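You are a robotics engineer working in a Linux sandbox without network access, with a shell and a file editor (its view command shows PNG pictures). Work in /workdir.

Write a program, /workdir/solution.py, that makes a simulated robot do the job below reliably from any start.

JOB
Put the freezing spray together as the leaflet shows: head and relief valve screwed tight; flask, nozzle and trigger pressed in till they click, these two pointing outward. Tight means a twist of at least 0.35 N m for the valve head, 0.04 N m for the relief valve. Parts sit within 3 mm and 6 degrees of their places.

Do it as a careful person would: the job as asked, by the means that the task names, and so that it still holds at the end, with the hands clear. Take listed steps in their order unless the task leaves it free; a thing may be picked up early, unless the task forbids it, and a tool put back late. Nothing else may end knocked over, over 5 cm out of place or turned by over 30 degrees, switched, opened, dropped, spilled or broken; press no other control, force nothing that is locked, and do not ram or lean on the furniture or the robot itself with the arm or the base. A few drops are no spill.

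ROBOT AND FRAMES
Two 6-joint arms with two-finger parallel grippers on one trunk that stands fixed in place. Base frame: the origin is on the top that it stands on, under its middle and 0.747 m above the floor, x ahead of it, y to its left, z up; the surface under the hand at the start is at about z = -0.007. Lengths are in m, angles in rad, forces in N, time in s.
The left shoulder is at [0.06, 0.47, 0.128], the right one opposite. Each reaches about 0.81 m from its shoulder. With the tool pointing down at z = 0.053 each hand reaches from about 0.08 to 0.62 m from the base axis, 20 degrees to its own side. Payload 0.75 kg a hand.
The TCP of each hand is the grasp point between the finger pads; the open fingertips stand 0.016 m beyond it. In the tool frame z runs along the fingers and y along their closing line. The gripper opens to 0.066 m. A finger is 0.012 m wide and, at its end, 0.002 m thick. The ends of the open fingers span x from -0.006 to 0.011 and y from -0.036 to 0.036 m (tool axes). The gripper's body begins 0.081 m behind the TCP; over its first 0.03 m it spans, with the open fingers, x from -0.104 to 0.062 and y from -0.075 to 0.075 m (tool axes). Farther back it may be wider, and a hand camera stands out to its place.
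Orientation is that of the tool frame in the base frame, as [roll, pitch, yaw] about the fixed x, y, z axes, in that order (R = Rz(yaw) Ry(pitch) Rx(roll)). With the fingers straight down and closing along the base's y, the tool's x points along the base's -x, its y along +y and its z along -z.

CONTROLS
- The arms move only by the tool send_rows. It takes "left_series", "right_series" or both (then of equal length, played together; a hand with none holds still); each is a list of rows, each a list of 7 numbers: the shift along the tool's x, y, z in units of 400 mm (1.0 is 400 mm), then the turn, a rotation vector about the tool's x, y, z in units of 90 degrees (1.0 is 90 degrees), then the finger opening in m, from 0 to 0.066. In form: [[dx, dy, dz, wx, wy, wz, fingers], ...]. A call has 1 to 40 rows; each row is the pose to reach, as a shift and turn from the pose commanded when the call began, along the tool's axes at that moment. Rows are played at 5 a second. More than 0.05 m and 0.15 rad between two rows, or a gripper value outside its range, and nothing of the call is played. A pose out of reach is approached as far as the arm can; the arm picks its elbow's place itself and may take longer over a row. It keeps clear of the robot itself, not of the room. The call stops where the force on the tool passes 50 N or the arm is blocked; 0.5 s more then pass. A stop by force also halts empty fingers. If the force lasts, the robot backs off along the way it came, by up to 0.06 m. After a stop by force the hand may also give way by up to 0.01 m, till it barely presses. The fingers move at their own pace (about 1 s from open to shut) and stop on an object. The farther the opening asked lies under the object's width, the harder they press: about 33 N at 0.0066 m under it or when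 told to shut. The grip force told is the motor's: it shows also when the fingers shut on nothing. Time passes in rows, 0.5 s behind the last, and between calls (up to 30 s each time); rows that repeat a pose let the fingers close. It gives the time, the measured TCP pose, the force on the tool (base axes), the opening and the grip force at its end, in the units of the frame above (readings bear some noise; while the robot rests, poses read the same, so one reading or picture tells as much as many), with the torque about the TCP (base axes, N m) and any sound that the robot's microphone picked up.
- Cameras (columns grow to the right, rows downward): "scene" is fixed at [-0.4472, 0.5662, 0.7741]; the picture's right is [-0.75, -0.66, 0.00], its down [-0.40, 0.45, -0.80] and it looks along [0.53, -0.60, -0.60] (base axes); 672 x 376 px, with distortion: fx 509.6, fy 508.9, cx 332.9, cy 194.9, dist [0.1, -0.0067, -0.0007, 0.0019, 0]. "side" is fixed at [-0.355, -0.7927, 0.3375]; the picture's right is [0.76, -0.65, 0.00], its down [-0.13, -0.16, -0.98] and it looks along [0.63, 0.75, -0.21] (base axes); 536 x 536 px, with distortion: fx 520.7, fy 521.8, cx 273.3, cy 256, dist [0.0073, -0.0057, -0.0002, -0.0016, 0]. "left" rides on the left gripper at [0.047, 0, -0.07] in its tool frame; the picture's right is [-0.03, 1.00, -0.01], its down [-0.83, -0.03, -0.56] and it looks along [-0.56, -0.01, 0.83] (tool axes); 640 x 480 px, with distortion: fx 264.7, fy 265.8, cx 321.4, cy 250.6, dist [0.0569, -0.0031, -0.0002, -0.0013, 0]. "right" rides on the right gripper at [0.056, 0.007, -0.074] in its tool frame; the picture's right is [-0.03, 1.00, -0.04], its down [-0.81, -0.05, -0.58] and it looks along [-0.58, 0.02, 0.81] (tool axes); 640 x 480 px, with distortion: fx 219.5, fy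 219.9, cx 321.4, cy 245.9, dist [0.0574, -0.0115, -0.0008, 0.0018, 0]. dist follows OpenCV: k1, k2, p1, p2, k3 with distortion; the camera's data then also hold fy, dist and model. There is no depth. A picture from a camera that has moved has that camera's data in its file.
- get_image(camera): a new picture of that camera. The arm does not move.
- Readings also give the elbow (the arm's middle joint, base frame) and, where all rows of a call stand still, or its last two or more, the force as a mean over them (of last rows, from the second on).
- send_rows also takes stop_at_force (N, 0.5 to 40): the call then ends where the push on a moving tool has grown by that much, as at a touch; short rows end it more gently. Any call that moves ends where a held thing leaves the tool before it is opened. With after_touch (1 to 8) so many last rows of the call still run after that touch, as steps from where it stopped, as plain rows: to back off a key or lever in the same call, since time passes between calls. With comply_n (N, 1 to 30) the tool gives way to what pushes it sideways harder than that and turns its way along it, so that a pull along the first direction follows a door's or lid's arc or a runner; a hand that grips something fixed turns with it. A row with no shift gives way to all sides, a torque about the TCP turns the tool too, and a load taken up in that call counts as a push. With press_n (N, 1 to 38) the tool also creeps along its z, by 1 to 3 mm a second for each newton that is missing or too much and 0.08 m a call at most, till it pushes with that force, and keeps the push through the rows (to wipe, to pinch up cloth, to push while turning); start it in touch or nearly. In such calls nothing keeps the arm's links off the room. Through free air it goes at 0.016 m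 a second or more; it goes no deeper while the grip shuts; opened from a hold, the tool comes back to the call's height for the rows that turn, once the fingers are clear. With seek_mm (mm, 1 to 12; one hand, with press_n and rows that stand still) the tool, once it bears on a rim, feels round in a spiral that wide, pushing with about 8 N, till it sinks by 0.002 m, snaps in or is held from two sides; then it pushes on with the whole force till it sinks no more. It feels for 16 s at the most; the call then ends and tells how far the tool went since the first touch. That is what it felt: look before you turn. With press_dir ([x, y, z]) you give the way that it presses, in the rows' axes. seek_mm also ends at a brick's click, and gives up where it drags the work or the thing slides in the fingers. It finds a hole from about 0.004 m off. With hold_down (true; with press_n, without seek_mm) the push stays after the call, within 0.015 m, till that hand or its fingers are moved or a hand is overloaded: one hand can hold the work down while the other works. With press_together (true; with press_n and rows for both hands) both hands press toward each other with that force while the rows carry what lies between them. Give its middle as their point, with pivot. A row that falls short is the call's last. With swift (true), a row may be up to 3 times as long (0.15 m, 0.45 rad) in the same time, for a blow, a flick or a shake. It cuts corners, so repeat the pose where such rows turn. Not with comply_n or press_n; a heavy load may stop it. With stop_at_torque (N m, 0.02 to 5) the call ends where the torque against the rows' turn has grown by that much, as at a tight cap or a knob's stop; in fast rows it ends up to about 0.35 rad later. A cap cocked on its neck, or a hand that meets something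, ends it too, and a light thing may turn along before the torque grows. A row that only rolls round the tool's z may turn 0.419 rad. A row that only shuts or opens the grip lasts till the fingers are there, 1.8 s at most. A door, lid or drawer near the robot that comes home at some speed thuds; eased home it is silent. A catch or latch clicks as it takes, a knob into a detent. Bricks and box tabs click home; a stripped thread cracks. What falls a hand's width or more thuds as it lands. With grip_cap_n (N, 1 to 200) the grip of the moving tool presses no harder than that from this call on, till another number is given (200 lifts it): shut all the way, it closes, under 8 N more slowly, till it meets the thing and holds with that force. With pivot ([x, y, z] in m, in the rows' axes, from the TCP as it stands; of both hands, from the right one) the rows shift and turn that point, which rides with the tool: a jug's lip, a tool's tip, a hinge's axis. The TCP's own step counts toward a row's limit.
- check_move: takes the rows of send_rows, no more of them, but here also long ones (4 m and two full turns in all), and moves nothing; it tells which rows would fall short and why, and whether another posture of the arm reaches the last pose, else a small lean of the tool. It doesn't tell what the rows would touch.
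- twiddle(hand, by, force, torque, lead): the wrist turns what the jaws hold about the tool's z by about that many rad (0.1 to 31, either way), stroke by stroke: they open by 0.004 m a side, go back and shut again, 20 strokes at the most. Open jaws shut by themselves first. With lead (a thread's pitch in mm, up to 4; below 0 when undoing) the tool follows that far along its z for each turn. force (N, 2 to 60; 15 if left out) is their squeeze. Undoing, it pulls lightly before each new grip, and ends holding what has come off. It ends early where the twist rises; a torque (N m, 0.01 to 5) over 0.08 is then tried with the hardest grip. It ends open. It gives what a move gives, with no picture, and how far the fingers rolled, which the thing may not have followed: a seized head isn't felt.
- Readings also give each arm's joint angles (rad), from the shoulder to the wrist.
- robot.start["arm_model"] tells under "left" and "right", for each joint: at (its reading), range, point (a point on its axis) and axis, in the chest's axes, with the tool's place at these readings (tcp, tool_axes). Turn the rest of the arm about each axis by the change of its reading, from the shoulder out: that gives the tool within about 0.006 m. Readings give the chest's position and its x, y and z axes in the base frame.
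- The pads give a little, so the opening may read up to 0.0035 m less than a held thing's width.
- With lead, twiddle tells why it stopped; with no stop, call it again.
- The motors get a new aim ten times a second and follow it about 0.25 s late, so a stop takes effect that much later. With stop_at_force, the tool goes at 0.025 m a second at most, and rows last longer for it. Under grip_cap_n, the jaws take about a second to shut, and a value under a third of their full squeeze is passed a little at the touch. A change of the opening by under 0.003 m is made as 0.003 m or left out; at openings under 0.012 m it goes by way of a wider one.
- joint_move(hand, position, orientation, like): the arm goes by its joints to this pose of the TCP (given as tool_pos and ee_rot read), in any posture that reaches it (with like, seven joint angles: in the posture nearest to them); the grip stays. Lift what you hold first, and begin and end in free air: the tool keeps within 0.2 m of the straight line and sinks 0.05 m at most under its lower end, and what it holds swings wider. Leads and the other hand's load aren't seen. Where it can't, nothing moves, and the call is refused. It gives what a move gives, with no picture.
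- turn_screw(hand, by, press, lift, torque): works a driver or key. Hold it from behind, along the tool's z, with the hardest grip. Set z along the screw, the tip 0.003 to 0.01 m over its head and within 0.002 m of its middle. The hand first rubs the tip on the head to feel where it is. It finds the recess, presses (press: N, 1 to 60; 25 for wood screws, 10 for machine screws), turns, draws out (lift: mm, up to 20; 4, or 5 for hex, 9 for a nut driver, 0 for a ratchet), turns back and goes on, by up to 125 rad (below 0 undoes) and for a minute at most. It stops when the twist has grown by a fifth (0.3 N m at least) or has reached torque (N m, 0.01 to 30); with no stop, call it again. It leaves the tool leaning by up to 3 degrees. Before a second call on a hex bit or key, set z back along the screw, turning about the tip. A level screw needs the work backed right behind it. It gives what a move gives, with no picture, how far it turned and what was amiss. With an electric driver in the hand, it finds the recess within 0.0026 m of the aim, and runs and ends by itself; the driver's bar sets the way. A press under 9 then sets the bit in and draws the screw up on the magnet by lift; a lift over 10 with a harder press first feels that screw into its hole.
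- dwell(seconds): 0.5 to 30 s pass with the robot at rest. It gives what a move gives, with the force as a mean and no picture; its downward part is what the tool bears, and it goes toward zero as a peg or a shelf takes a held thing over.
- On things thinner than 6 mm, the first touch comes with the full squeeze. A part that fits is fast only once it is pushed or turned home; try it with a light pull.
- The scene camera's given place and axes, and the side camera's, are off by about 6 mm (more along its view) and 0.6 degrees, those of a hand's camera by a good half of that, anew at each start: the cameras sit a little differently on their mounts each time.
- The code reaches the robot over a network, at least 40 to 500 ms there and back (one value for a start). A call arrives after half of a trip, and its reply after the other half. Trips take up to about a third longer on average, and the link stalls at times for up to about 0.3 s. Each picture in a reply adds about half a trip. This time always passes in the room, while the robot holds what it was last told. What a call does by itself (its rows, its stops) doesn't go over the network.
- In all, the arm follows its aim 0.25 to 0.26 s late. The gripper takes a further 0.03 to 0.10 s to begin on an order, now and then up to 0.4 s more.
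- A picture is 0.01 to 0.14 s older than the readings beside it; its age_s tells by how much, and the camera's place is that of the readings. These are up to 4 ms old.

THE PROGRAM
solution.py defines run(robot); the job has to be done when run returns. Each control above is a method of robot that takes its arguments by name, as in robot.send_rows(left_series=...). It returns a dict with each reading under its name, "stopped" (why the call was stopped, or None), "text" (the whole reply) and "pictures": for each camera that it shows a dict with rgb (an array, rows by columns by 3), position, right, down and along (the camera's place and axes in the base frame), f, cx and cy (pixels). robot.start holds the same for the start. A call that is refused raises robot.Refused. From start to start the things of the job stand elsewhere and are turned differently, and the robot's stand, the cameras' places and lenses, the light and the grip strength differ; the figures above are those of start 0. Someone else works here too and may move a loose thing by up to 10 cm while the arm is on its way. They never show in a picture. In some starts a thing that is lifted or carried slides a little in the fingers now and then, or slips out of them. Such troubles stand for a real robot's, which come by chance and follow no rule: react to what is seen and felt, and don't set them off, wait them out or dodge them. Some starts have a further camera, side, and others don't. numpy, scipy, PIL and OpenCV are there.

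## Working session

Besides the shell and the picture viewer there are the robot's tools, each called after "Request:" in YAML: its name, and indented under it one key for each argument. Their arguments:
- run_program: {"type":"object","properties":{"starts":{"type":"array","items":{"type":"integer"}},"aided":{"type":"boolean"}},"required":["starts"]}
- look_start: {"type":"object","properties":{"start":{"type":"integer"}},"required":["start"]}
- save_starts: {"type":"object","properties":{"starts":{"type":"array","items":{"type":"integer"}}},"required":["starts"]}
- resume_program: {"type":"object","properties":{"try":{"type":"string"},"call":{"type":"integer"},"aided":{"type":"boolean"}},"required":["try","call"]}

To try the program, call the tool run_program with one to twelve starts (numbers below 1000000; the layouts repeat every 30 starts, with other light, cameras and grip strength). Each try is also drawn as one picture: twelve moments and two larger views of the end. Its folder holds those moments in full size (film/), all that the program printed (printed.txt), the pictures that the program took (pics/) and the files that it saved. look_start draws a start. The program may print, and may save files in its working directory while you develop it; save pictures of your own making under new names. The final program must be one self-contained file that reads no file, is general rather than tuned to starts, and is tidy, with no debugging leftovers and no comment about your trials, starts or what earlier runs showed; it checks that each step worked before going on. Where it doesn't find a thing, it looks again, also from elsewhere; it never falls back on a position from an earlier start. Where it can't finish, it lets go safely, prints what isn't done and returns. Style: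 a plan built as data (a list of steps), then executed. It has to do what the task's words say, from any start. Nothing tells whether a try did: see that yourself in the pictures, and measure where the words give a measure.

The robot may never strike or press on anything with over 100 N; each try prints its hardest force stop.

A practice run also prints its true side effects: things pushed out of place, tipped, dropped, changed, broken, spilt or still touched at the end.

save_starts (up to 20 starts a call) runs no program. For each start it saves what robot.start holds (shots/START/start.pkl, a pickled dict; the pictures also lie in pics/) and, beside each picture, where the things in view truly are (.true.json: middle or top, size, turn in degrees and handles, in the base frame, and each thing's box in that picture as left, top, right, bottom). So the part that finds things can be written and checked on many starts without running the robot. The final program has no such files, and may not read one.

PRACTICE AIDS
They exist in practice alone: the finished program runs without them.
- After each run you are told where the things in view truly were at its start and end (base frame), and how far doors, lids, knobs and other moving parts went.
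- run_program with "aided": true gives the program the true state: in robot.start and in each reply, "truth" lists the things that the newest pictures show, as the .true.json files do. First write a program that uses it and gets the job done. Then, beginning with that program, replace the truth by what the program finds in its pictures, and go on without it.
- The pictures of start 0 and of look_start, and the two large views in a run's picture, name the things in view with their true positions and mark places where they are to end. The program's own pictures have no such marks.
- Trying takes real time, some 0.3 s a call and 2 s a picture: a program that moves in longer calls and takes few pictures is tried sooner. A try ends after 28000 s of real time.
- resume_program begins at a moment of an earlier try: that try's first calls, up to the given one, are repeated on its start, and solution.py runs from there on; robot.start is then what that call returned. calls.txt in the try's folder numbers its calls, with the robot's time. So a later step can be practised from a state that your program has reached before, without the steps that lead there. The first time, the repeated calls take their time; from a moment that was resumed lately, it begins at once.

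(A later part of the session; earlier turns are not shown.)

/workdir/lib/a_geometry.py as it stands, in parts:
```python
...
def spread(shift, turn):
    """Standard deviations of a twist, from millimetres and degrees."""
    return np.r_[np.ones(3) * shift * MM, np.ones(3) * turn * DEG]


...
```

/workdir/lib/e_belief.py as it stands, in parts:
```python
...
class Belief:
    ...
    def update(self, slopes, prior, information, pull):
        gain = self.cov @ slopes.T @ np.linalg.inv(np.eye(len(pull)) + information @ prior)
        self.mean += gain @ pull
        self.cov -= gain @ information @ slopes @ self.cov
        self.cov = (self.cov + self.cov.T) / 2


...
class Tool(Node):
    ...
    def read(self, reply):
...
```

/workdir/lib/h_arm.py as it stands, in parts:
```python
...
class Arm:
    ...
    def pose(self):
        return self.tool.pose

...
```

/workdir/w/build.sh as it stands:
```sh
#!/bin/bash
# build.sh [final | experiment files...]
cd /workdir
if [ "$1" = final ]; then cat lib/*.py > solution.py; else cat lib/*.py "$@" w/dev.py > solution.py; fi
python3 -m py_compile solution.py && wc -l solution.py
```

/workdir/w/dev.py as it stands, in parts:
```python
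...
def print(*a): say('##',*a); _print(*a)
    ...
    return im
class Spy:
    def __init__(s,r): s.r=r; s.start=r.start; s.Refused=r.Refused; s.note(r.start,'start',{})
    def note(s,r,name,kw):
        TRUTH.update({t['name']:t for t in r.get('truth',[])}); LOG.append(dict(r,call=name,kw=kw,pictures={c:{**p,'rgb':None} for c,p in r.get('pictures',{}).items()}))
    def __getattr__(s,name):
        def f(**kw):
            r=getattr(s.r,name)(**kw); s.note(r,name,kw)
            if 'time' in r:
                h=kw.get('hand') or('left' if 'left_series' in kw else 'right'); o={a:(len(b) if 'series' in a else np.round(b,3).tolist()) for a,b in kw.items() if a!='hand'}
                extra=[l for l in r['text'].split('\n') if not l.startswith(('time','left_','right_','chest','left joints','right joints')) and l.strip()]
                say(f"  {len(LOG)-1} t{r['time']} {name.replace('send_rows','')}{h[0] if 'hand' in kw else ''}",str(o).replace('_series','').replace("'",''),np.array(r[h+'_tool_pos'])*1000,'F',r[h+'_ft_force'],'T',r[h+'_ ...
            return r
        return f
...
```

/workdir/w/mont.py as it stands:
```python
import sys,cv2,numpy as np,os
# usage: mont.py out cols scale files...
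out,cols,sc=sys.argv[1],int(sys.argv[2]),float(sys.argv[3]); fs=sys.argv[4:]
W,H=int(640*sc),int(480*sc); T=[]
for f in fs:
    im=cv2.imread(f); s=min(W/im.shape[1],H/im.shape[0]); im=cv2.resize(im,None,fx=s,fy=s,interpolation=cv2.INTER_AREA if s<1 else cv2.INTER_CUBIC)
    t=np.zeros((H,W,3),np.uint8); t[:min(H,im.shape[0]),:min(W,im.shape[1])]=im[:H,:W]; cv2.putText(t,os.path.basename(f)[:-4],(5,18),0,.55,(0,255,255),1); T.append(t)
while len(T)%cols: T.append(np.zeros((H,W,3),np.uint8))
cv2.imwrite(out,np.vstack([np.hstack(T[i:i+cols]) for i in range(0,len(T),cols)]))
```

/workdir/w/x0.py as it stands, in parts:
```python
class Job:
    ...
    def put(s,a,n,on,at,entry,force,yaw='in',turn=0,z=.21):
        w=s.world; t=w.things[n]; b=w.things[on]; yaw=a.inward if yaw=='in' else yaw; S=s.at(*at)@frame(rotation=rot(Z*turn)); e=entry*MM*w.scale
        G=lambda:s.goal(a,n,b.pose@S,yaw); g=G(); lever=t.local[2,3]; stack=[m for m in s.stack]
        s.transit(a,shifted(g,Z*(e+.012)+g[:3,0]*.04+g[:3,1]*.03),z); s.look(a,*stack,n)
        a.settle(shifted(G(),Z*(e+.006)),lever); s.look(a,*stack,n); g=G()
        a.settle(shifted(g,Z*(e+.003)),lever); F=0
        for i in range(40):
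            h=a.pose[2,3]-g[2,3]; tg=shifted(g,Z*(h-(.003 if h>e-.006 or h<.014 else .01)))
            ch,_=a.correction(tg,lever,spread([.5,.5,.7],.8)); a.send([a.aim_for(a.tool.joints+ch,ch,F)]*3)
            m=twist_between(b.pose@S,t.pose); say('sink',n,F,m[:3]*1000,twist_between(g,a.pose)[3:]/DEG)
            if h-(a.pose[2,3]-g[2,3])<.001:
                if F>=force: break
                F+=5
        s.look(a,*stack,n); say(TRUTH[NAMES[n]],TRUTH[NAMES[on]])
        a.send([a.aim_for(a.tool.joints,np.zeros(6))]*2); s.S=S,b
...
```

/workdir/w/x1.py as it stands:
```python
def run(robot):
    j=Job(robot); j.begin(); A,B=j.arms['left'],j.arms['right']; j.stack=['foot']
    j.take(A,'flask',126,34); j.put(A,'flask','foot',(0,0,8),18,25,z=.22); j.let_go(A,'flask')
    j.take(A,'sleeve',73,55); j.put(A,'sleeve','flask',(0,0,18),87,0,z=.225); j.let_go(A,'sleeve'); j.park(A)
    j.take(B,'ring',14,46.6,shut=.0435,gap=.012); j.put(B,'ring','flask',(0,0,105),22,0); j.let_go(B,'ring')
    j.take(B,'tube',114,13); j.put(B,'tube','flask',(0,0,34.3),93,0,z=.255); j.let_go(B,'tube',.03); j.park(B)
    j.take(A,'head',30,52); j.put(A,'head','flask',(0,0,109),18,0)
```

```bash
cd /workdir && grep -v "^    fit" runs/011_start0/log.txt | grep -E -v "^  [0-9].* g[0-9.]+$" | cut -c1-260
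```

```text
grasp miss [-0.  -0.4  0.   0.6  0.5  0. ]
in hand [-1.3  0.5  0.  -0.5 -0.6  0. ] {'name': 'spray flask', 'centre': [0.213, 0.19, 0.083], 'size': [0.048, 0.048, 0.127], 'yaw': -134.0, 'tilt': 0, 'foot_top_z': [0.02, 0.147]}
sink flask 0 [ 0.   0.3 20.8] [ 0.3 -0.2 -0. ]
sink flask 0 [-0.   0.8 17.8] [ 0.6 -0.3 -0. ]
sink flask 0 [-0.  -1.3 17. ] [ 0.3 -0.2 -0. ]
sink flask 5 [ 0.4  0.2 10.8] [ 1.  -0.2  0.1]
sink flask 5 [0.4 0.4 3.7] [ 1.5 -0.1  0. ]
sink flask 5 [0.3 0.7 0.6] [1.8 0.  0. ]
sink flask 5 [-0.1 -1.2  0.4] [ 1.4  0.2 -0. ]
sink flask 10 [-0.1 -1.2  0.3] [ 1.4  0.2 -0. ]
sink flask 15 [ 0.4 -1.1 -0.4] [ 1.5  0.1 -0. ]
sink flask 20 [ 0.4 -1.1 -0.6] [ 1.7  0.1 -0. ]
sink flask 25 [-0.   0.1 -2.7] [ 0.  -0.1 -0. ]
  63 t82.0  {left: 3} [135.9 -13.5 123. ] F [-2.5, 5.4, 22.5] T [0.45, -0.3, 0.07] op32.4 g32.8 heard: snap
sink flask 25 [-0.  -0.2 -4.5] [ 0.2 -0.1 -0. ]
sink flask 25 [ 0.1 -0.2 -4.5] [ 0.2 -0.2 -0. ]
{'name': 'spray flask', 'centre': [0.134, -0.01, 0.065], 'size': [0.048, 0.048, 0.127], 'yaw': -135.0, 'tilt': 0, 'foot_top_z': [0.001, 0.128]} {'name': 'spray foot', 'centre': [0.134, -0.01, 0.006], 'size': [0.1, 0.1, 0.026], 'yaw': -97.0, 'tilt': 0, 'foot_to
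seated [ 0.2 -0.  -1.   0.1 -0.2 -0. ] {'name': 'spray flask', 'centre': [0.134, -0.01, 0.065], 'size': [0.048, 0.048, 0.127], 'yaw': -135.0, 'tilt': 0, 'foot_top_z': [0.001, 0.128]}
grasp miss [-0.2 -0.   0.7  0.6  0.5  0.2]
in hand [-0.9  0.8  0.8 -0.8 -0.6  0.2] {'name': 'insulating sleeve', 'centre': [0.204, 0.313, 0.06], 'size': [0.055, 0.055, 0.075], 'yaw': -122.0, 'tilt': 1, 'foot_top_z': [0.022, 0.098]}
sink sleeve 0 [-0.3 -1.2 89.6] [-0.1  0.3 -0.2]
{'name': 'insulating sleeve', 'centre': [0.134, -0.022, 0.152], 'size': [0.055, 0.055, 0.075], 'yaw': -128.0, 'tilt': 30, 'foot_top_z': [0.1, 0.203]} {'name': 'spray flask', 'centre': [0.117, -0.051, 0.08], 'size': [0.048, 0.048, 0.127], 'yaw': -138.0, 'tilt':
seated [0. 0. 0. 0. 0. 0.] {'name': 'insulating sleeve', 'centre': [0.329, -0.034, 0.021], 'size': [0.055, 0.055, 0.075], 'yaw': 175.0, 'tilt': 90, 'foot_top_z': [-0.018, 0.06]}
grasp miss [ 0.2 -0.5 -0.  -0.2  0.  -0.1]
  139 t171.1  {right: 6} [ 112.7 -152.1   42.2] F [-1.4, -4.0, -1.2] T [0.37, -0.13, 0.05] op43.2 g0.0 stopped in row 4 (right hand): the held thing left the tool; the commanded pose is now the measured one
Traceback (most recent call last):
  File "solution.py", line 1029, in run
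    try: _run(Spy(robot))
         ~~~~^^^^^^^^^^^^
  File "solution.py", line 975, in run
    j.take(B,'ring',14,46.6,shut=.0435,gap=.012); j.put(B,'ring','flask',(0,0,105),22,0); j.let_go(B,'ring')
    ~~~~~~^^^^^^^^^^^^^^^^^^^^^^^^^^^^^^^^^^^^^^
  File "solution.py", line 945, in take
    a.move(shifted(g,.03*Z),step=.008); s.look(a,n); say('in hand',twist_between(inverse(G),t.local)/spread(1,1),TRUTH[NAMES[n]])
    ~~~~~~^^^^^^^^^^^^^^^^^^^^^^^^^^^^
  File "solution.py", line 870, in move
    self.send(aims + aims[-1:] * 2)
    ~~~~~~~~~^^^^^^^^^^^^^^^^^^^^^^
  File "solution.py", line 850, in send
    raise Setback(reply["stopped"])
<run_path>.Setback: stopped in row 4 (right hand): the held thing left the tool; the commanded pose is now the measured one

## CRASH   File "solution.py", line 850, in send
    raise Setback(reply["stopped"])
<run_path>.Setback: stopped in row 4 (right hand): the held thing left the tool; the commanded pose is now the measured one

## 140 calls, 183 s, cpu 8 s
```

```bash
cd /workdir && awk '/in hand.*sleeve/{f=1} f' runs/011_start0/log.txt | head -24 | cut -c1-200; tail -42 runs/011_start0/log.txt | head -20| cut -c1-200; ls runs/011_start0/pics/*.png | tr '\n' ' ' | sed 's/runs.011_start0.pics.//g'; python3 w/mont.py w/a.png 4 0.7 $(ls runs/011_start0/pics/*.png | tail -12); python3 -c "
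import pickle;L=pickle.load(open('runs/011_start0/log.pkl','rb'));print([k for k in L[63] if 'left' not in k and 'right' not in k])"
```

```text
in hand [-0.9  0.8  0.8 -0.8 -0.6  0.2] {'name': 'insulating sleeve', 'centre': [0.204, 0.313, 0.06], 'size': [0.055, 0.055, 0.075], 'yaw': -122.0, 'tilt': 1, 'foot_top_z': [0.022, 0.098]}
  97 t122.8  {left: 17} [166.9  29.5 201.7] F [2.0, -9.1, 6.5] T [0.43, -0.01, -0.01] op53.6 g33.3
    fit 98l foot sup0.80 seen0.30 len222 m0.5 [-0.1  0.1  0.7 -0.   0.   0. ]
    fit 98l flask sup0.78 seen0.08 len34 m0.2 [0.1 0.  0.  0.  0.  0. ]
    fit 98l sleeve sup0.83 seen1.00 len860 m0.4 [-0.  -0.  -0.  -0.1  0.  -0. ]
  99 t124.8  {left: 5} [139.2  -9.  191.4] F [-1.3, 21.5, -1.7] T [0.04, 0.02, -0.04] op53.6 g32.7
  100 t125.8  {left: 2} [139.4 -10.3 191.5] F [0.9, 6.7, 7.1] T [0.23, 0.17, -0.06] op53.6 g32.4
  101 t126.9  {left: 2} [137.5 -11.6 191.4] F [1.4, -2.7, 12.6] T [0.34, 0.19, -0.05] op53.6 g32.4
  102 t127.9  {left: 2} [137.  -11.8 191.4] F [-0.2, 10.1, 4.4] T [-0.4, -0.03, -0.02] op53.6 g33.2
  103 t128.9  {left: 2} [135.1 -11.2 191.1] F [-2.6, 18.3, 2.3] T [-0.41, 0.08, 0.01] op53.6 g32.3
  104 t130.0  {left: 2} [136.1 -11.9 189.2] F [-1.1, 11.1, 6.9] T [0.25, 0.34, -0.05] op53.6 g32.6
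  105 t131.0  {left: 2} [136.3 -12.9 186.4] F [-3.6, 19.5, -1.6] T [-0.5, 0.15, -0.05] op53.6 g33.1
  106 t132.0  {left: 2} [136.4 -12.9 186.4] F [-1.0, 1.4, 8.2] T [0.28, 0.18, -0.01] op53.6 g32.7
  107 t133.1  {left: 2} [136.4 -12.9 186.4] F [-1.0, 8.2, 6.5] T [0.19, 0.15, -0.05] op53.6 g33.2
    fit 108l foot sup0.12 seen0.42 len375 m0.5 [ 0.  -0.4 -0.1 -0.  -0.  -0. ]
    fit 108l flask sup0.06 seen0.40 len220 m0.7 [-0.3  0.1 -0.5 -0.1 -0.1  0. ]
    fit 108l sleeve sup0.20 seen1.00 len862 m0.8 [ 0.  -0.   0.2  0.1  0.1 -0. ]
  109 t134.4  {left: 2} [136.6 -14.  183.3] F [-2.4, 15.1, 0.7] T [-0.56, 0.15, -0.07] op53.6 g33.2
  110 t135.5  {left: 2} [136.6 -13.8 182.8] F [1.8, -7.6, 12.5] T [0.02, 0.26, -0.03] op53.6 g32.7
  111 t136.5  {left: 2} [136.1 -12.8 182.7] F [0.1, 3.5, 2.0] T [-0.25, -0.13, 0.02] op53.6 g32.7
  112 t137.5  {left: 2} [136.4 -12.5 182.7] F [0.8, -3.4, 5.0] T [0.3, 0.18, 0.02] op53.6 g32.3
  113 t138.6  {left: 2} [136.5 -12.5 182.7] F [-0.5, 5.6, 1.7] T [0.12, 0.19, -0.04] op53.6 g32.6
  114 t139.6  {left: 2} [136.5 -12.5 182.7] F [-0.6, 5.1, -0.1] T [0.16, 0.13, -0.07] op53.6 g32.6
  115 t140.6  {left: 2} [136.2 -13.3 182.7] F [-0.4, 5.4, 2.0] T [0.32, -0.05, 0.03] op53.6 g32.8
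    fit 125r flask sup0.70 seen0.63 len292 m1.1 [-0.1 -0.1  1.1  0.1 -0.2  0. ]
    fit 125r stand sup0.91 seen0.39 len887 m2.1 [ 0.4  0.6 -0.9 -0.1 -0.2 -0. ]
    fit 125r ring sup0.94 seen0.83 len289 m0.9 [ 0.5  0.4  0.3  0.  -0.   0. ]
    fit 125r valve sup0.84 seen0.44 len58 m0.4 [-0.3 -0.  -0.2  0.  -0.  -0. ]
    fit 125r tube sup0.79 seen0.68 len535 m1.0 [-0.4 -0.9  0.1 -0.5 -0.   0.1]
  126 t158.0  {right: 4} [ 110.2 -151.1   65.1] F [0.2, 0.8, 7.0] T [-0.36, 0.18, -0.02] op58.0 g0.1
  127 t159.0  {right: 2} [ 110.9 -151.1   64.3] F [-0.8, -0.7, 6.3] T [-0.38, -0.02, 0.03] op58.0 g0.1
  128 t160.1  {right: 2} [ 112.7 -152.    63.4] F [-0.5, -6.1, 1.6] T [0.17, -0.07, 0.02] op58.0 g0.0
  129 t161.1  {right: 2} [ 111.6 -151.7   63.4] F [-1.5, -6.9, -3.0] T [0.33, -0.16, 0.0] op58.0 g0.1
  130 t162.1  {right: 2} [ 112.2 -151.7   63.5] F [-1.0, -9.4, -3.1] T [0.33, 0.02, -0.09] op58.0 g0.1
    fit 131r ring sup0.91 seen0.84 len341 m0.2 [ 0.   0.   0.2  0.  -0.  -0. ]
  132 t163.6  {right: 3} [ 112.2 -152.5   47.3] F [-1.1, 2.2, 6.5] T [-0.45, -0.03, 0.02] op58.0 g0.0
  133 t164.7  {right: 2} [ 112.1 -151.7   47.2] F [0.5, 3.0, 2.1] T [-0.42, 0.04, 0.03] op58.0 g0.0
  134 t166.3  {right: 5} [ 112.5 -151.1   27.1] F [-0.1, 0.9, 6.6] T [-0.41, 0.02, 0.02] op58.0 g0.0
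  135 t167.3  {right: 2} [ 112.4 -151.7   23.1] F [-1.3, -5.5, 5.0] T [-0.4, 0.03, 0.06] op58.0 g0.0
    fit 136r ring sup0.97 seen0.81 len417 m0.6 [-0.   0.3 -0.4 -0.1 -0.1 -0. ]
grasp miss [ 0.2 -0.5 -0.  -0.2  0.  -0.1]
  137 t169.0  {right: 3} [ 112.1 -150.8   23.2] F [-1.0, -1.6, 4.9] T [-0.42, 0.01, -0.05] op51.6 g28.7
    fit 138r ring sup0.97 seen0.82 len421 m0.5 [-0.1  0.5  0.  -0.2 -0.1 -0. ]
  139 t171.1  {right: 6} [ 112.7 -152.1   42.2] F [-1.4, -4.0, -1.2] T [0.37, -0.13, 0.05] op43.2 g0.0 stopped in row 4 (right hand): the held thing left the tool; the commanded pose is now the measur
000_left.png 000_right.png 000_scene.png 000_side.png 007_scene.png 009_left.png 011_left.png 014_left.png 016_left.png 020_right.png 022_right.png 025_right.png 027_right.png 032_left.png 037_left.png 050_left.png 052_left.png 055_left.png 058_left.png 061_left.png 079_left.png 084_left.png 088_left.png 095_left.png 111_left.png 114_left.png 116_left.png 119_left.png 130_left.png 140_left.png 145_left.png 150_right.png 156_right.png 162_right.png 164_right.png ['stopped', 'text', 'time', 'chest position', 'chest axes', 'heard', 'truth', 'pictures', 'call', 'kw']
```

View /workdir/w/a.png

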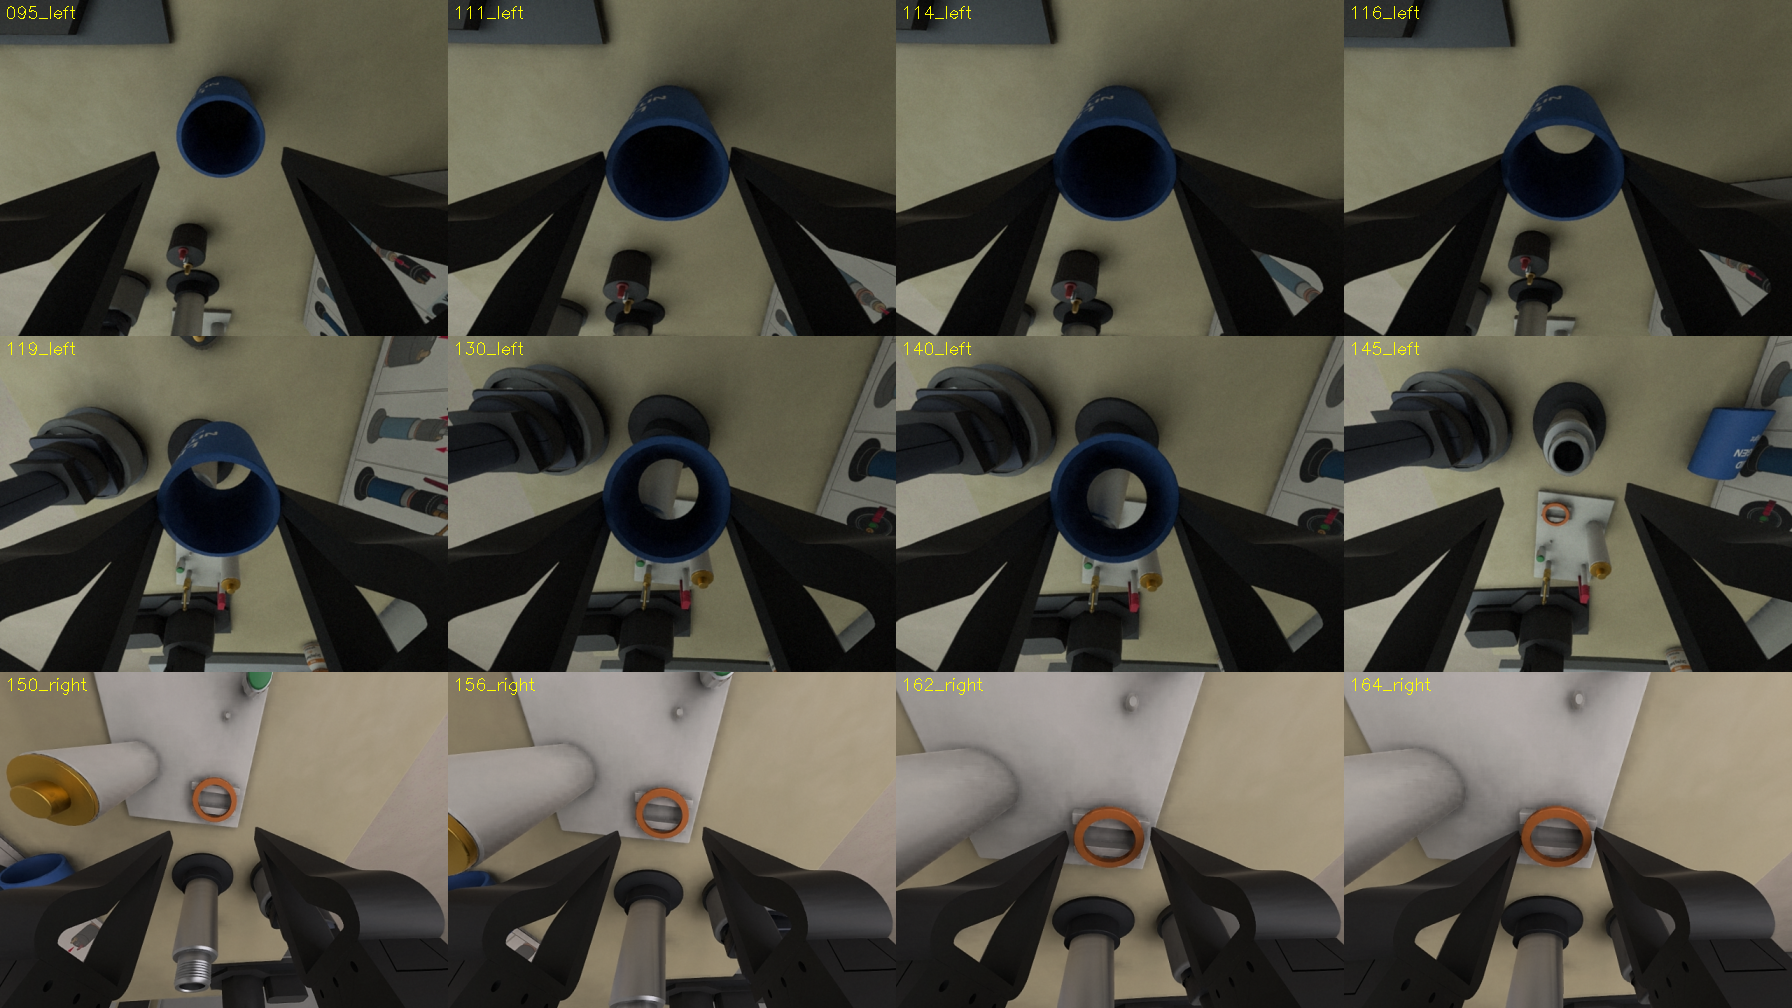

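```bash
cd /workdir && python3 - <<'EOF'
s=open('w/x0.py').read()
s=s.replace("(.003 if h>e-.006 or h<.014 else .01)","(.003 if h>e-.006 or h<.014 or (n=='sleeve' and h>.08) else .01)").replace("spread([.5,.5,.7],.8)","spread([.5,.5,.7],.4)").replace("if F>=force: break\n                F+=5","if F>force: break\n                F+=3 if F<6 else 5")
s=s.replace("            if h-(a.pose","            if h-(a.pose[2,3]-g[2,3])>.003 and h>.01: F=0\n            if h-(a.pose")
open('w/x0.py','w').write(s)
s=open('w/x1.py').read()
s=s.replace("87,0,z","109,0,z").replace("14,46.6,shut=.0435","17.5,46.6,shut=.045")
open('w/x1.py','w').write(s)
s=open('w/dev.py').read()
s=s.replace("TRUTH.update({t['name']:t for t in r.get('truth',[])})","TRUTH.update({t['name']:Short(t) for t in r.get('truth',[])})").replace("class Spy:","class Short(dict):\n    def __repr__(s): return f\"<{s['name'].split()[-1]} {s['centre']} y{s.get('yaw')} t{s.get('tilt')} z{s.get('foot_top_z',s.get('top_z'))}>\"\nclass Spy:")
open('w/dev.py','w').write(s)
EOF
cat > w/show.sh <<'EOF'
#!/bin/bash
# brief log of the newest (or given) run
d=${1:-$(ls -d /workdir/runs/* | tail -1)}
grep -v "^    fit" $d/log.txt | grep -E -v "^  [0-9].* g[0-9.]+( stops so far.*N)?$" | cut -c1-${2:-230}
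EOF
chmod +x w/show.sh; w/build.sh w/x0.py w/x1.py
```

```text
1039 solution.py
```

Request:
run_program:
  starts: [0]
  aided: true

```text
start 0: the program ran to its end; ended at 335 s after 275 calls; force stops 0; side effects: w cryo head is still touched; picture: runs/012_start0/film.png
truly, at the start (base frame, m): spray foot middle [0.134, -0.01, 0.006], turned -97.0 degrees; insulating sleeve middle [0.205, 0.312, 0.031], turned -121.0 degrees; seal ring middle [0.104, -0.141, 0.011]; dip tube middle [0.171, -0.178, 0.057], turned -103.0 degrees; spray flask middle [0.213, 0.189, 0.056], turned -133.0 degrees; valve head middle [0.148, 0.131, 0.018], turned -88.0 degrees; relief valve middle [0.07, -0.227, 0.017], turned -145.0 degrees; spray nozzle middle [0.074, -0.296, 0.041], turned -100.0 degrees; spray trigger middle [0.15, -0.296, 0.037], turned 80.0 degrees; drying beads tub middle [0.449, -0.695, 0.038], turned -134.0 degrees; spray parts stand middle [0.123, -0.22, 0.045], turned -100.0 degrees
truly, at the end (base frame, m): spray foot middle [0.135, -0.011, 0.006], turned -97.0 degrees; insulating sleeve middle [0.134, -0.01, 0.056], turned -119.0 degrees; seal ring middle [0.104, -0.141, 0.011]; dip tube middle [0.135, -0.01, 0.092], turned -109.0 degrees; spray flask middle [0.135, -0.01, 0.068], turned -139.0 degrees; valve head middle [0.135, -0.01, 0.145], turned -88.0 degrees; relief valve middle [0.07, -0.227, 0.017], turned -145.0 degrees; spray nozzle middle [0.074, -0.296, 0.041], turned -100.0 degrees; spray trigger middle [0.15, -0.296, 0.037], turned 80.0 degrees; spray parts stand middle [0.123, -0.22, 0.045], turned -100.0 degrees; leaflet middle [0.443, 0.026, 0.123], turned -84.0 degrees
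276 calls, 371 s, cpu 14 s
```

```bash
cd /workdir && w/show.sh | tail -n +12; python3 w/mont.py w/a.png 5 0.6 $(ls runs/012_start0/pics/*.png | tail -20)
```

```text
sink flask 11 [-0.  -1.2  0.4] [ 0.4 -0.1 -0. ]
sink flask 16 [ 0.1 -1.3  0.3] [ 0.4 -0.1 -0. ]
sink flask 21 [ 0.2 -0.9 -0. ] [ 0.5 -0.1 -0. ]
sink flask 26 [ 0.8 -1.6 -0.3] [ 0.4 -0.1 -0. ]
<flask [0.135, -0.012, 0.065] y-135.0 t1 z[0.002, 0.129]> <foot [0.134, -0.01, 0.006] y-97.0 t0 z[-0.007, 0.019]>
seated [ 0.2  0.1 -0.3  0.2 -0.2 -0. ] <flask [0.134, -0.01, 0.066] y-135.0 t0 z[0.002, 0.129]>
grasp miss [ 0.2  0.4  0.5  0.2  0.5 -0.1]
in hand [-2.   0.6  0.8 -0.5 -0.6 -0.1] <sleeve [0.205, 0.312, 0.058] y-122.0 t0 z[0.02, 0.095]>
sink sleeve 0 [ -0.   -0.2 112.1] [-0.  -0.1 -0.1]
sink sleeve 3 [ -0.5   0.2 107.4] [ 0.6  0.1 -0.1]
sink sleeve 0 [  0.1   0.  101.7] [ 0.5 -0.   0. ]
sink sleeve 0 [ 0.3 -0.5 97.2] [ 0.4 -0.1 -0. ]
sink sleeve 0 [-0.  -0.3 93.4] [ 0.6  0.  -0. ]
sink sleeve 0 [-1.3  2.  86.9] [ 0.5  0.  -0. ]
sink sleeve 0 [-0.2  1.  84.7] [ 0.3 -0.3 -0.1]
sink sleeve 0 [ 0.2  0.7 83.6] [ 0.3 -0.2 -0.1]
sink sleeve 0 [-0.2  0.9 82.1] [ 0.3 -0.2 -0.1]
sink sleeve 0 [-0.2  0.5 81. ] [ 0.3 -0.2 -0.1]
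sink sleeve 0 [-0.  -0.  79.7] [ 0.3 -0.2 -0.1]
sink sleeve 0 [ 0.2  0.  69.9] [ 0.3 -0.2 -0.1]
sink sleeve 0 [ 0.3 -0.7 60.1] [ 0.2 -0.2 -0.1]
sink sleeve 0 [ 0.1 -0.1 51.2] [ 0.1 -0.2 -0. ]
sink sleeve 0 [ 0.3 -0.4 43.8] [-0.  -0.3 -0. ]
sink sleeve 0 [ 0.2  0.9 35.9] [-0.  -0.3 -0. ]
sink sleeve 0 [-0.2  1.8 23.2] [ 1.3 -0.1 -0.1]
sink sleeve 0 [ 0.4 -0.3  9.9] [ 0.3 -0.3 -0.1]
sink sleeve 0 [0.3 0.8 7.1] [ 0.7  0.1 -0.1]
sink sleeve 0 [0.2 1.3 3.3] [ 1.1  0.1 -0.1]
sink sleeve 0 [-0.1  0.4 -1.7] [ 0.2  0.2 -0. ]
sink sleeve 0 [ 0.2  0.6 -5.9] [ 0.5  0.3 -0. ]
sink sleeve 0 [  0.5   0.1 -10.4] [0.8 0.3 0.1]
sink sleeve 0 [  0.   -0.7 -11.7] [-0.2  0.3 -0.2]
sink sleeve 0 [  0.4  -0.9 -11.2] [-0.3  0.2 -0.2]
sink sleeve 3 [  0.5  -0.4 -12. ] [-0.1  0.2 -0.1]
<sleeve [0.135, -0.01, 0.056] y-123.0 t0 z[0.019, 0.094]> <flask [0.135, -0.011, 0.066] y-135.0 t0 z[0.002, 0.129]>
seated [-0.5 -0.3  0.4 -0.3 -0.1  0. ] <sleeve [0.135, -0.01, 0.056] y-123.0 t0 z[0.019, 0.094]>
grasp miss [-0.2 -0.3  0.5 -0.6  0.2  0.1]
in hand [-0.1 -0.1  1.8  0.3 -0.2  0.1] <ring [0.104, -0.141, 0.011] yNone tNone z0.013>
sink ring 0 [ 0.3 -0.2 22.8] [ 0.  -0.3  0.1]
sink ring 0 [-0.7 -0.2 19.7] [-0.4  0.   0.1]
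sink ring 0 [ 0.5  0.7 15.5] [-0.8 -0.1  0.1]
sink ring 0 [-0.3  0.3  4. ] [-0.5  0.1 -0.1]
sink ring 0 [-0.4 -0.7 -1.7] [-0.4 -0.1 -0.1]
sink ring 0 [ 0.   0.8 -2.2] [-0.1 -0.1  0. ]
sink ring 3 [ 0.   0.8 -2.3] [-0.1 -0.1  0. ]
<ring [0.104, -0.141, 0.011] yNone tNone z0.013> <flask [0.135, -0.01, 0.066] y-135.0 t0 z[0.002, 0.129]>
seated [0. 0. 0. 0. 0. 0.] <ring [0.104, -0.141, 0.011] yNone tNone z0.013>
grasp miss [-0.1  0.3  0.2 -0.6 -0.   0.1]
in hand [-1.2 -0.5 -0.9  0.2 -0.8  0.2] <tube [0.171, -0.177, 0.085] y-103.0 t0 z[0.033, 0.138]>
sink tube 0 [ 0.4  1.  92.9] [-0.3  0.2  0.1]
sink tube 0 [ 1.9  0.  86.2] [-0.4  0.  -0. ]
sink tube 0 [ 1.6 -0.4 73.5] [-0.4 -0.  -0. ]
sink tube 0 [ 2.1  1.2 59.7] [-0.4 -0.   0. ]
sink tube 0 [ 0.6  1.  46.7] [-0.4  0.3 -0.1]
sink tube 0 [ 0.4  0.5 33.8] [-0.4  0.3 -0. ]
sink tube 0 [ 0.3 -0.8 19.5] [-0.4  0.3  0. ]
sink tube 0 [0.8 1.2 8.9] [0.1 0.1 0.1]
sink tube 0 [0.9 0.2 4. ] [-0.5  0.2  0.1]
sink tube 0 [0.9 0.9 1.7] [-0.6  0.2  0.1]
sink tube 0 [ 0.6  0.5 -0.1] [0.1 0.1 0.1]
sink tube 0 [ 0.9  1.2 -0.2] [0.4 0.1 0.1]
sink tube 3 [ 1.2  1.1 -0.2] [ 0.3 -0.1  0.1]
<tube [0.136, -0.01, 0.09] y-103.0 t0 z[0.037, 0.142]> <flask [0.135, -0.011, 0.066] y-135.0 t0 z[0.002, 0.129]>
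seated [-0.2 -0.1  0.2 -0.1 -0.5  0. ] <tube [0.136, -0.01, 0.09] y-103.0 t0 z[0.037, 0.142]>
grasp miss [-0.  -0.5  0.5 -0.1  0.1 -0.2]
in hand [ 0.1  0.   0.5 -0.1 -0.3 -0.1] <head [0.148, 0.131, 0.046] y-87.0 t0 z[0.022, 0.071]>
sink head 0 [-0.4 -0.8 20.1] [ 0.   0.4 -0. ]
sink head 3 [-0.   0.3 13.6] [ 1.   0.5 -0. ]
sink head 0 [ 0.2 -1.1 10. ] [ 0.3  0.3 -0. ]
sink head 0 [ 0.2 -1.1  7.4] [ 0.   0.3 -0. ]
sink head 0 [ 0.2 -1.   7.3] [-0.1  0.3 -0. ]
sink head 3 [0.2 0.5 7.2] [ 0.5  0.1 -0.1]
<head [0.135, -0.01, 0.142] y-88.0 t0 z[0.118, 0.167]> <flask [0.135, -0.01, 0.066] y-139.0 t0 z[0.002, 0.129]>
## 276 calls, 371 s, cpu 14 s
```

View /workdir/w/a.png

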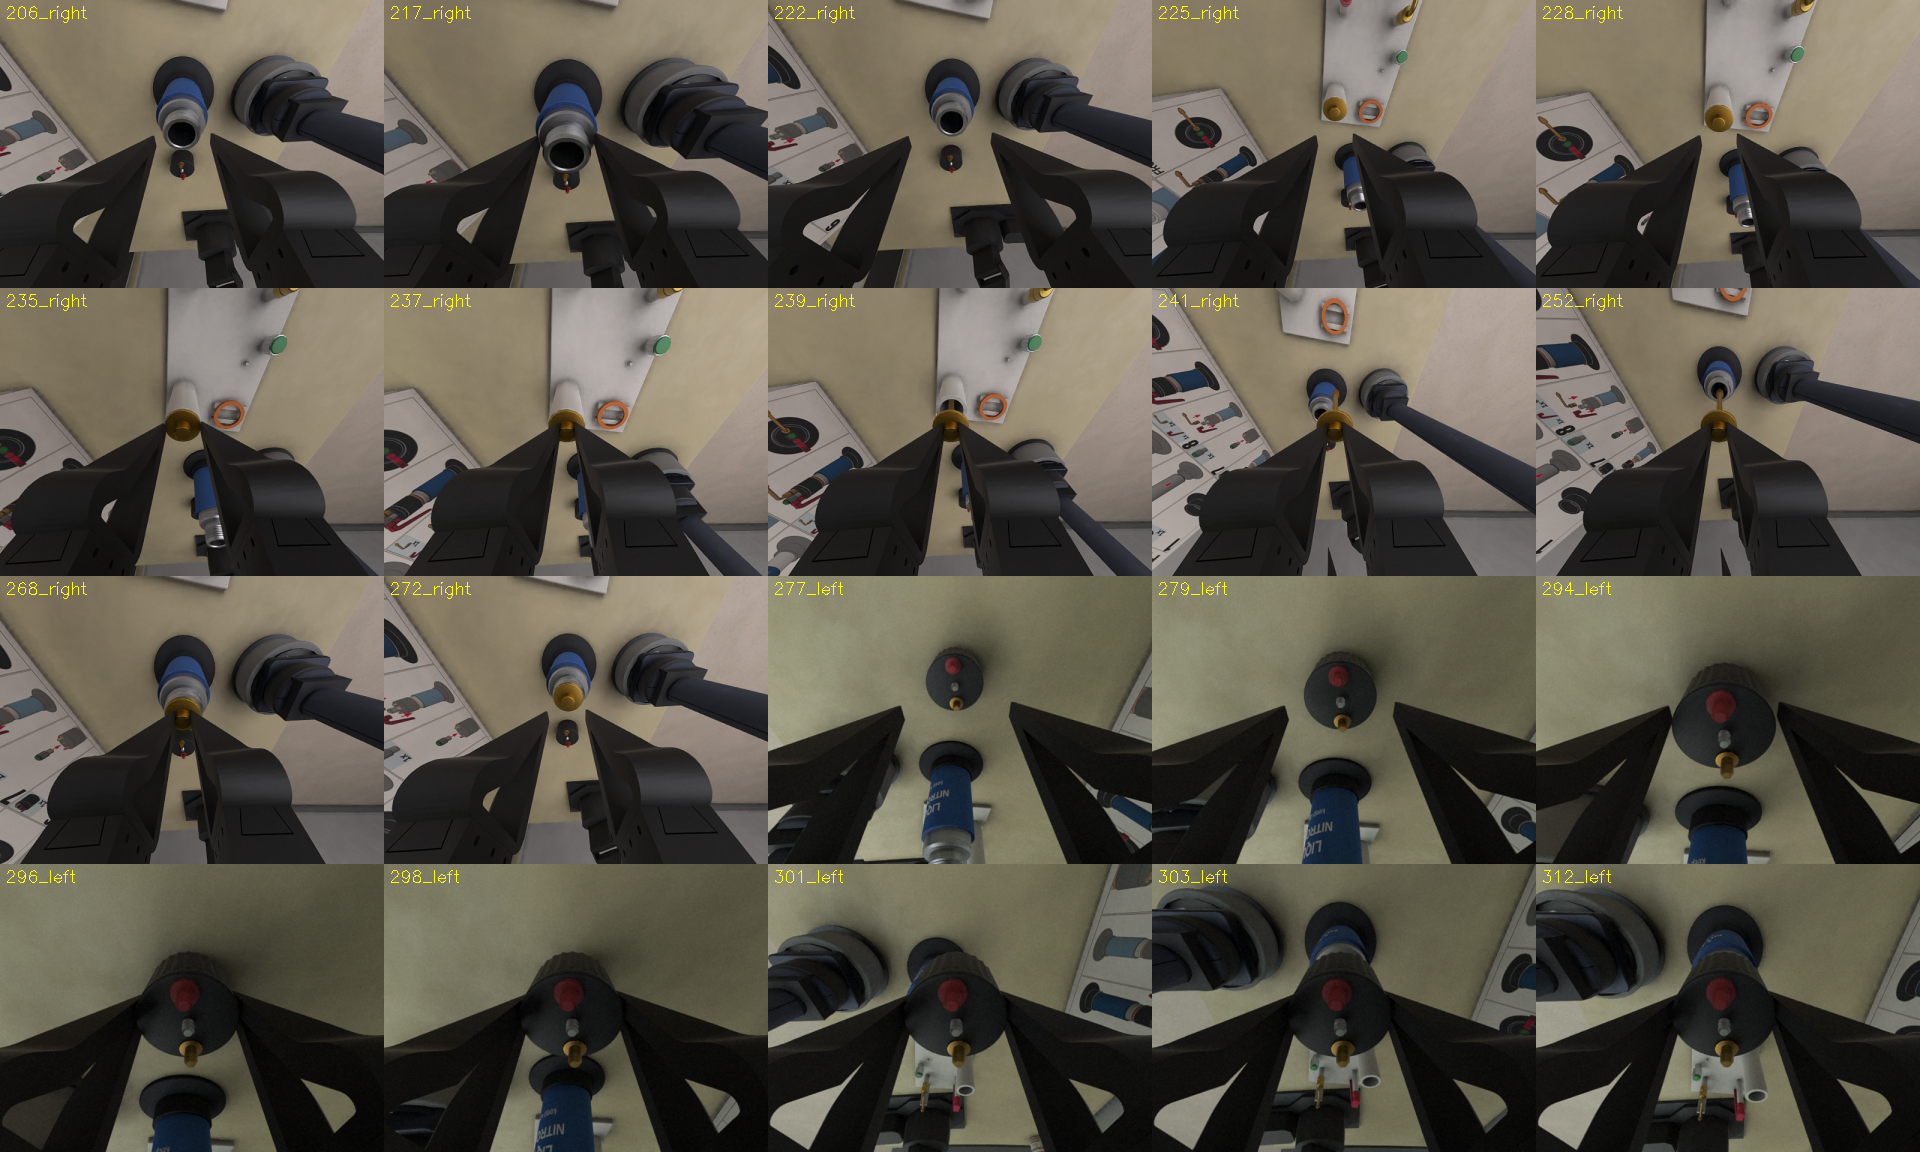

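```bash
cd /workdir && f=runs/012_start0/log.txt; grep -B1 "sink flask" $f | grep -v sink | cut -c1-130 | tail -7;  grep -B1 "sink flask" runs/011_start0/log.txt | grep -v sink | cut -c1-130 | tail -7; grep -B1 "sink sleeve" $f | grep -v sink | cut -c1-130 | tail -8; grep -A3 "sink sleeve 3" $f | tail -3;  grep -B7 "in hand.*ring" $f | cut -c1-130; cat runs/012_start0/calls.txt | sed -n '185,200p' | cut -c1-100
```

```text
  64 t82.2  {left: 3} [135.7 -14.  128.5] F [-3.7, 15.5, -0.4] T [-0.14, -0.14, 0.01] op32.4 g33.0
  65 t83.4  {left: 3} [135.7 -14.  128.5] F [-2.2, 14.5, 0.7] T [0.19, -0.03, -0.02] op32.4 g33.2
  66 t84.6  {left: 3} [135.6 -14.8 128.4] F [-2.1, 10.7, 4.9] T [0.1, 0.02, 0.0] op32.4 g32.4
  67 t85.9  {left: 3} [135.6 -14.8 128.4] F [-0.4, 3.4, 11.2] T [0.42, -0.09, -0.01] op32.4 g33.3
  68 t87.1  {left: 3} [135.7 -14.9 128.3] F [0.3, 0.5, 17.1] T [0.38, 0.04, -0.01] op32.4 g32.7
  69 t88.3  {left: 3} [135.8 -14.8 128. ] F [0.8, 4.1, 18.9] T [0.33, 0.09, -0.01] op32.4 g33.0
  70 t89.6  {left: 3} [136.4 -15.3 127.8] F [0.2, -3.7, 24.1] T [0.5, -0.04, 0.0] op32.4 g32.8
  58 t75.8  {left: 3} [136.3 -17.2 127.8] F [-1.4, 1.9, 10.8] T [0.55, 0.01, 0.02] op32.4 g32.9
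  59 t77.0  {left: 3} [136.3 -17.2 127.7] F [-1.9, 11.2, 10.3] T [-0.01, 0.14, 0.0] op32.4 g32.8
  60 t78.2  {left: 3} [136.6 -17.5 127. ] F [-2.7, 17.5, 11.4] T [-0.09, 0.15, 0.04] op32.4 g33.3
  61 t79.6  {left: 3} [136.6 -17.7 126.8] F [-3.6, 15.9, 15.9] T [0.16, 0.07, 0.02] op32.4 g32.7
  62 t80.8  {left: 3} [135.8 -12.9 124.8] F [3.2, -17.5, 20.6] T [0.43, -0.06, -0.01] op32.4 g33.7
  63 t82.0  {left: 3} [135.9 -13.5 123. ] F [-2.5, 5.4, 22.5] T [0.45, -0.3, 0.07] op32.4 g32.8 heard: snap
  64 t83.3  {left: 3} [135.8 -13.5 123. ] F [-3.3, 18.0, 20.3] T [0.17, 0.02, 0.04] op32.4 g33.0
  130 t160.0  {left: 3} [136.1 -12.  100.4] F [-2.3, 9.7, -0.4] T [-0.1, -0.14, 0.0] op53.6 g33.2
  131 t161.3  {left: 3} [136.1 -12.1  96.6] F [-2.5, 13.9, 0.3] T [0.32, -0.02, -0.04] op53.6 g32.5
  132 t162.5  {left: 3} [135.9 -11.8  91.7] F [3.3, -22.2, 1.1] T [0.41, 0.0, 0.01] op53.6 g32.7
  133 t163.7  {left: 3} [136.3 -12.1  87.5] F [-3.0, 16.3, 0.6] T [0.45, -0.05, 0.03] op53.6 g33.8
  134 t165.0  {left: 3} [136.6 -12.9  83. ] F [-2.0, 12.6, 1.0] T [0.34, 0.01, 0.01] op53.6 g33.4
  135 t166.2  {left: 3} [136.1 -12.3  81.7] F [2.9, -19.6, 4.2] T [0.47, 0.0, 0.03] op53.6 g33.1
  136 t167.4  {left: 3} [136.3 -12.4  82.2] F [-2.4, 5.6, 10.5] T [0.05, 0.09, 0.06] op53.6 g32.5
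  137 t168.7  {left: 3} [136.5 -12.2  81.4] F [-2.5, 9.3, 9.3] T [-0.21, -0.19, -0.07] op53.2 g33.0
    fit 138l foot sup0.72 seen0.42 len584 m0.6 [-0.2  0.2 -0.5  0.1 -0.   0. ]
    fit 138l flask sup0.34 seen0.70 len1034 m1.2 [ 0.2 -0.1  0.5  0.   0.3 -0.1]
    fit 138l sleeve sup0.30 seen0.40 len338 m2.0 [ 0.1  0.4  0.7 -0.1  0.1 -0. ]
  159 t198.6  {right: 2} [ 112.  -151.2   27.1] F [0.2, 2.7, -8.9] T [0.25, 0.0, -0.06] op58.0 g0.1
    fit 160r ring sup0.95 seen0.82 len412 m0.8 [-0.2  0.2 -0.5 -0.1 -0.  -0. ]
grasp miss [-0.2 -0.3  0.5 -0.6  0.2  0.1]
  161 t200.3  {right: 3} [ 112.  -150.9   28.3] F [1.8, 6.6, -6.0] T [-0.2, 0.08, -0.05] op44.8 g0.1
    fit 162r ring sup1.00 seen0.73 len364 m0.2 [-0.1  0.  -0.  -0.2 -0.1 -0. ]
  163 t202.4  {right: 6} [ 113.3 -151.6   55.3] F [-1.1, 1.1, -10.4] T [0.42, 0.01, -0.06] op44.8 g0.0
    fit 164r ring sup0.03 seen0.91 len444 m0.1 [-0. -0.  0.  0. -0. -0.]
in hand [-0.1 -0.1  1.8  0.3 -0.2  0.1] <ring [0.104, -0.141, 0.011] yNone tNone z0.013>
185 227.1 s send_rows
186 227.2 s get_image
187 228.5 s send_rows
188 230.4 s send_rows
189 232.6 s send_rows
190 232.7 s get_image
191 235.7 s send_rows
192 237.3 s send_rows
193 237.4 s get_image
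194 239.5 s send_rows
195 240.5 s send_rows
196 240.6 s get_image
197 242.0 s send_rows
198 243.0 s send_rows
199 244.1 s send_rows
200 245.7 s send_rows
```

```bash
cd /workdir && f=runs/012_start0/log.txt; grep -B1 "sink sleeve" $f | grep -v sink | cut -c1-130 | head -18; grep "fit.*sleeve" $f | tail -n +6 | head -6;  python3 - <<'EOF'
import cv2,numpy as np,glob
fs=sorted(glob.glob('runs/012_start0/pics/*.png')); fs=[f for f in fs if 105<int(f.split('/')[-1][:3])<192]
T=[]
for f in fs:
    im=cv2.imread(f)[90:350,170:480]; im=(255*(cv2.resize(im,None,fx=1.5,fy=1.5,interpolation=cv2.INTER_CUBIC)/255)**.6).astype(np.uint8); cv2.putText(im,f[-13:-4],(5,18),0,.6,(0,255,255)); T.append(im)
while len(T)%4: T.append(0*T[0])
cv2.imwrite('w/a.png',np.vstack([np.hstack(T[i:i+4]) for i in range(0,len(T),4)]))
EOF
```

```text
  112 t137.9  {left: 3} [135.7 -12.4 205.5] F [0.1, -1.5, 5.2] T [0.43, -0.04, -0.03] op53.6 g33.4
  113 t139.1  {left: 3} [135.4 -12.8 200.8] F [-2.3, 10.2, -1.5] T [-0.08, -0.02, 0.03] op53.6 g33.2
  114 t140.3  {left: 3} [135.9 -12.8 195.1] F [4.8, -28.0, 8.4] T [0.39, 0.06, -0.01] op53.6 g33.4
  115 t141.6  {left: 3} [136.  -13.2 190.6] F [4.3, -26.1, 7.9] T [0.38, 0.09, 0.0] op53.6 g33.0
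  116 t142.8  {left: 3} [135.8 -13.2 186.8] F [1.9, -8.8, 7.7] T [0.4, -0.05, -0.04] op53.6 g32.9
  117 t144.0  {left: 3} [134.5 -10.7 180.2] F [4.2, -23.7, 4.8] T [0.27, 0.16, -0.02] op53.6 g33.1
  118 t145.2  {left: 3} [135.2 -11.5 178. ] F [1.2, -8.4, 6.7] T [0.39, 0.04, 0.01] op53.6 g33.0
  119 t146.5  {left: 3} [135.7 -11.8 176.9] F [0.2, -6.3, 7.0] T [0.39, -0.01, 0.03] op53.6 g32.9
  120 t147.7  {left: 3} [135.4 -11.6 175.4] F [0.2, -3.3, 5.6] T [0.28, 0.0, 0.0] op53.6 g32.6
  121 t148.9  {left: 3} [135.4 -12.  174.3] F [-0.3, 2.7, 3.3] T [0.41, 0.0, 0.04] op53.6 g32.5
  122 t150.2  {left: 3} [135.5 -12.5 173. ] F [-1.4, 8.7, -1.2] T [0.1, -0.03, 0.0] op53.6 g33.1
  123 t151.4  {left: 3} [135.7 -12.4 163.2] F [2.9, -15.0, 5.7] T [0.42, 0.07, -0.01] op53.6 g32.9
  124 t152.6  {left: 3} [135.8 -13.  153.4] F [2.2, -14.2, 5.3] T [0.41, 0.06, 0.01] op53.6 g32.7
  125 t153.9  {left: 3} [135.6 -12.2 144.5] F [1.7, -12.8, 5.5] T [0.39, 0.04, -0.02] op53.6 g33.1
  126 t155.1  {left: 3} [135.6 -12.3 137.1] F [1.9, -11.3, 5.2] T [0.37, 0.05, -0.01] op53.6 g32.5
  127 t156.3  {left: 3} [135.5 -11.  129.2] F [1.5, -13.2, 4.3] T [0.39, 0.05, -0.01] op53.6 g33.3
  128 t157.6  {left: 3} [135.4 -11.8 116.5] F [-3.4, 19.9, -4.0] T [0.3, 0.09, 0.02] op53.6 g32.7
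  129 t158.8  {left: 3} [135.7 -12.6 103.3] F [4.1, -24.2, 1.2] T [0.42, -0.03, -0.01] op53.6 g33.1
    fit 96l sleeve sup0.70 seen1.00 len850 m0.2 [-0.1 -0.1  0.1  0.1 -0.2  0. ]
    fit 98l sleeve sup0.76 seen1.00 len853 m0.8 [-0.1 -0.1  0.  -0.1  0.1  0. ]
    fit 100l sleeve sup0.83 seen1.00 len853 m0.5 [-0.1 -0.   0.  -0.   0.1 -0. ]
    fit 108l sleeve sup0.78 seen1.00 len854 m0.3 [ 0.  0.  0.  0. -0.  0.]
    fit 138l sleeve sup0.30 seen0.40 len338 m2.0 [ 0.1  0.4  0.7 -0.1  0.1 -0. ]
    fit 142l sleeve sup0.71 seen0.54 len258 m1.2 [0.1 1.  0.7 0.2 0.4 0. ]
```

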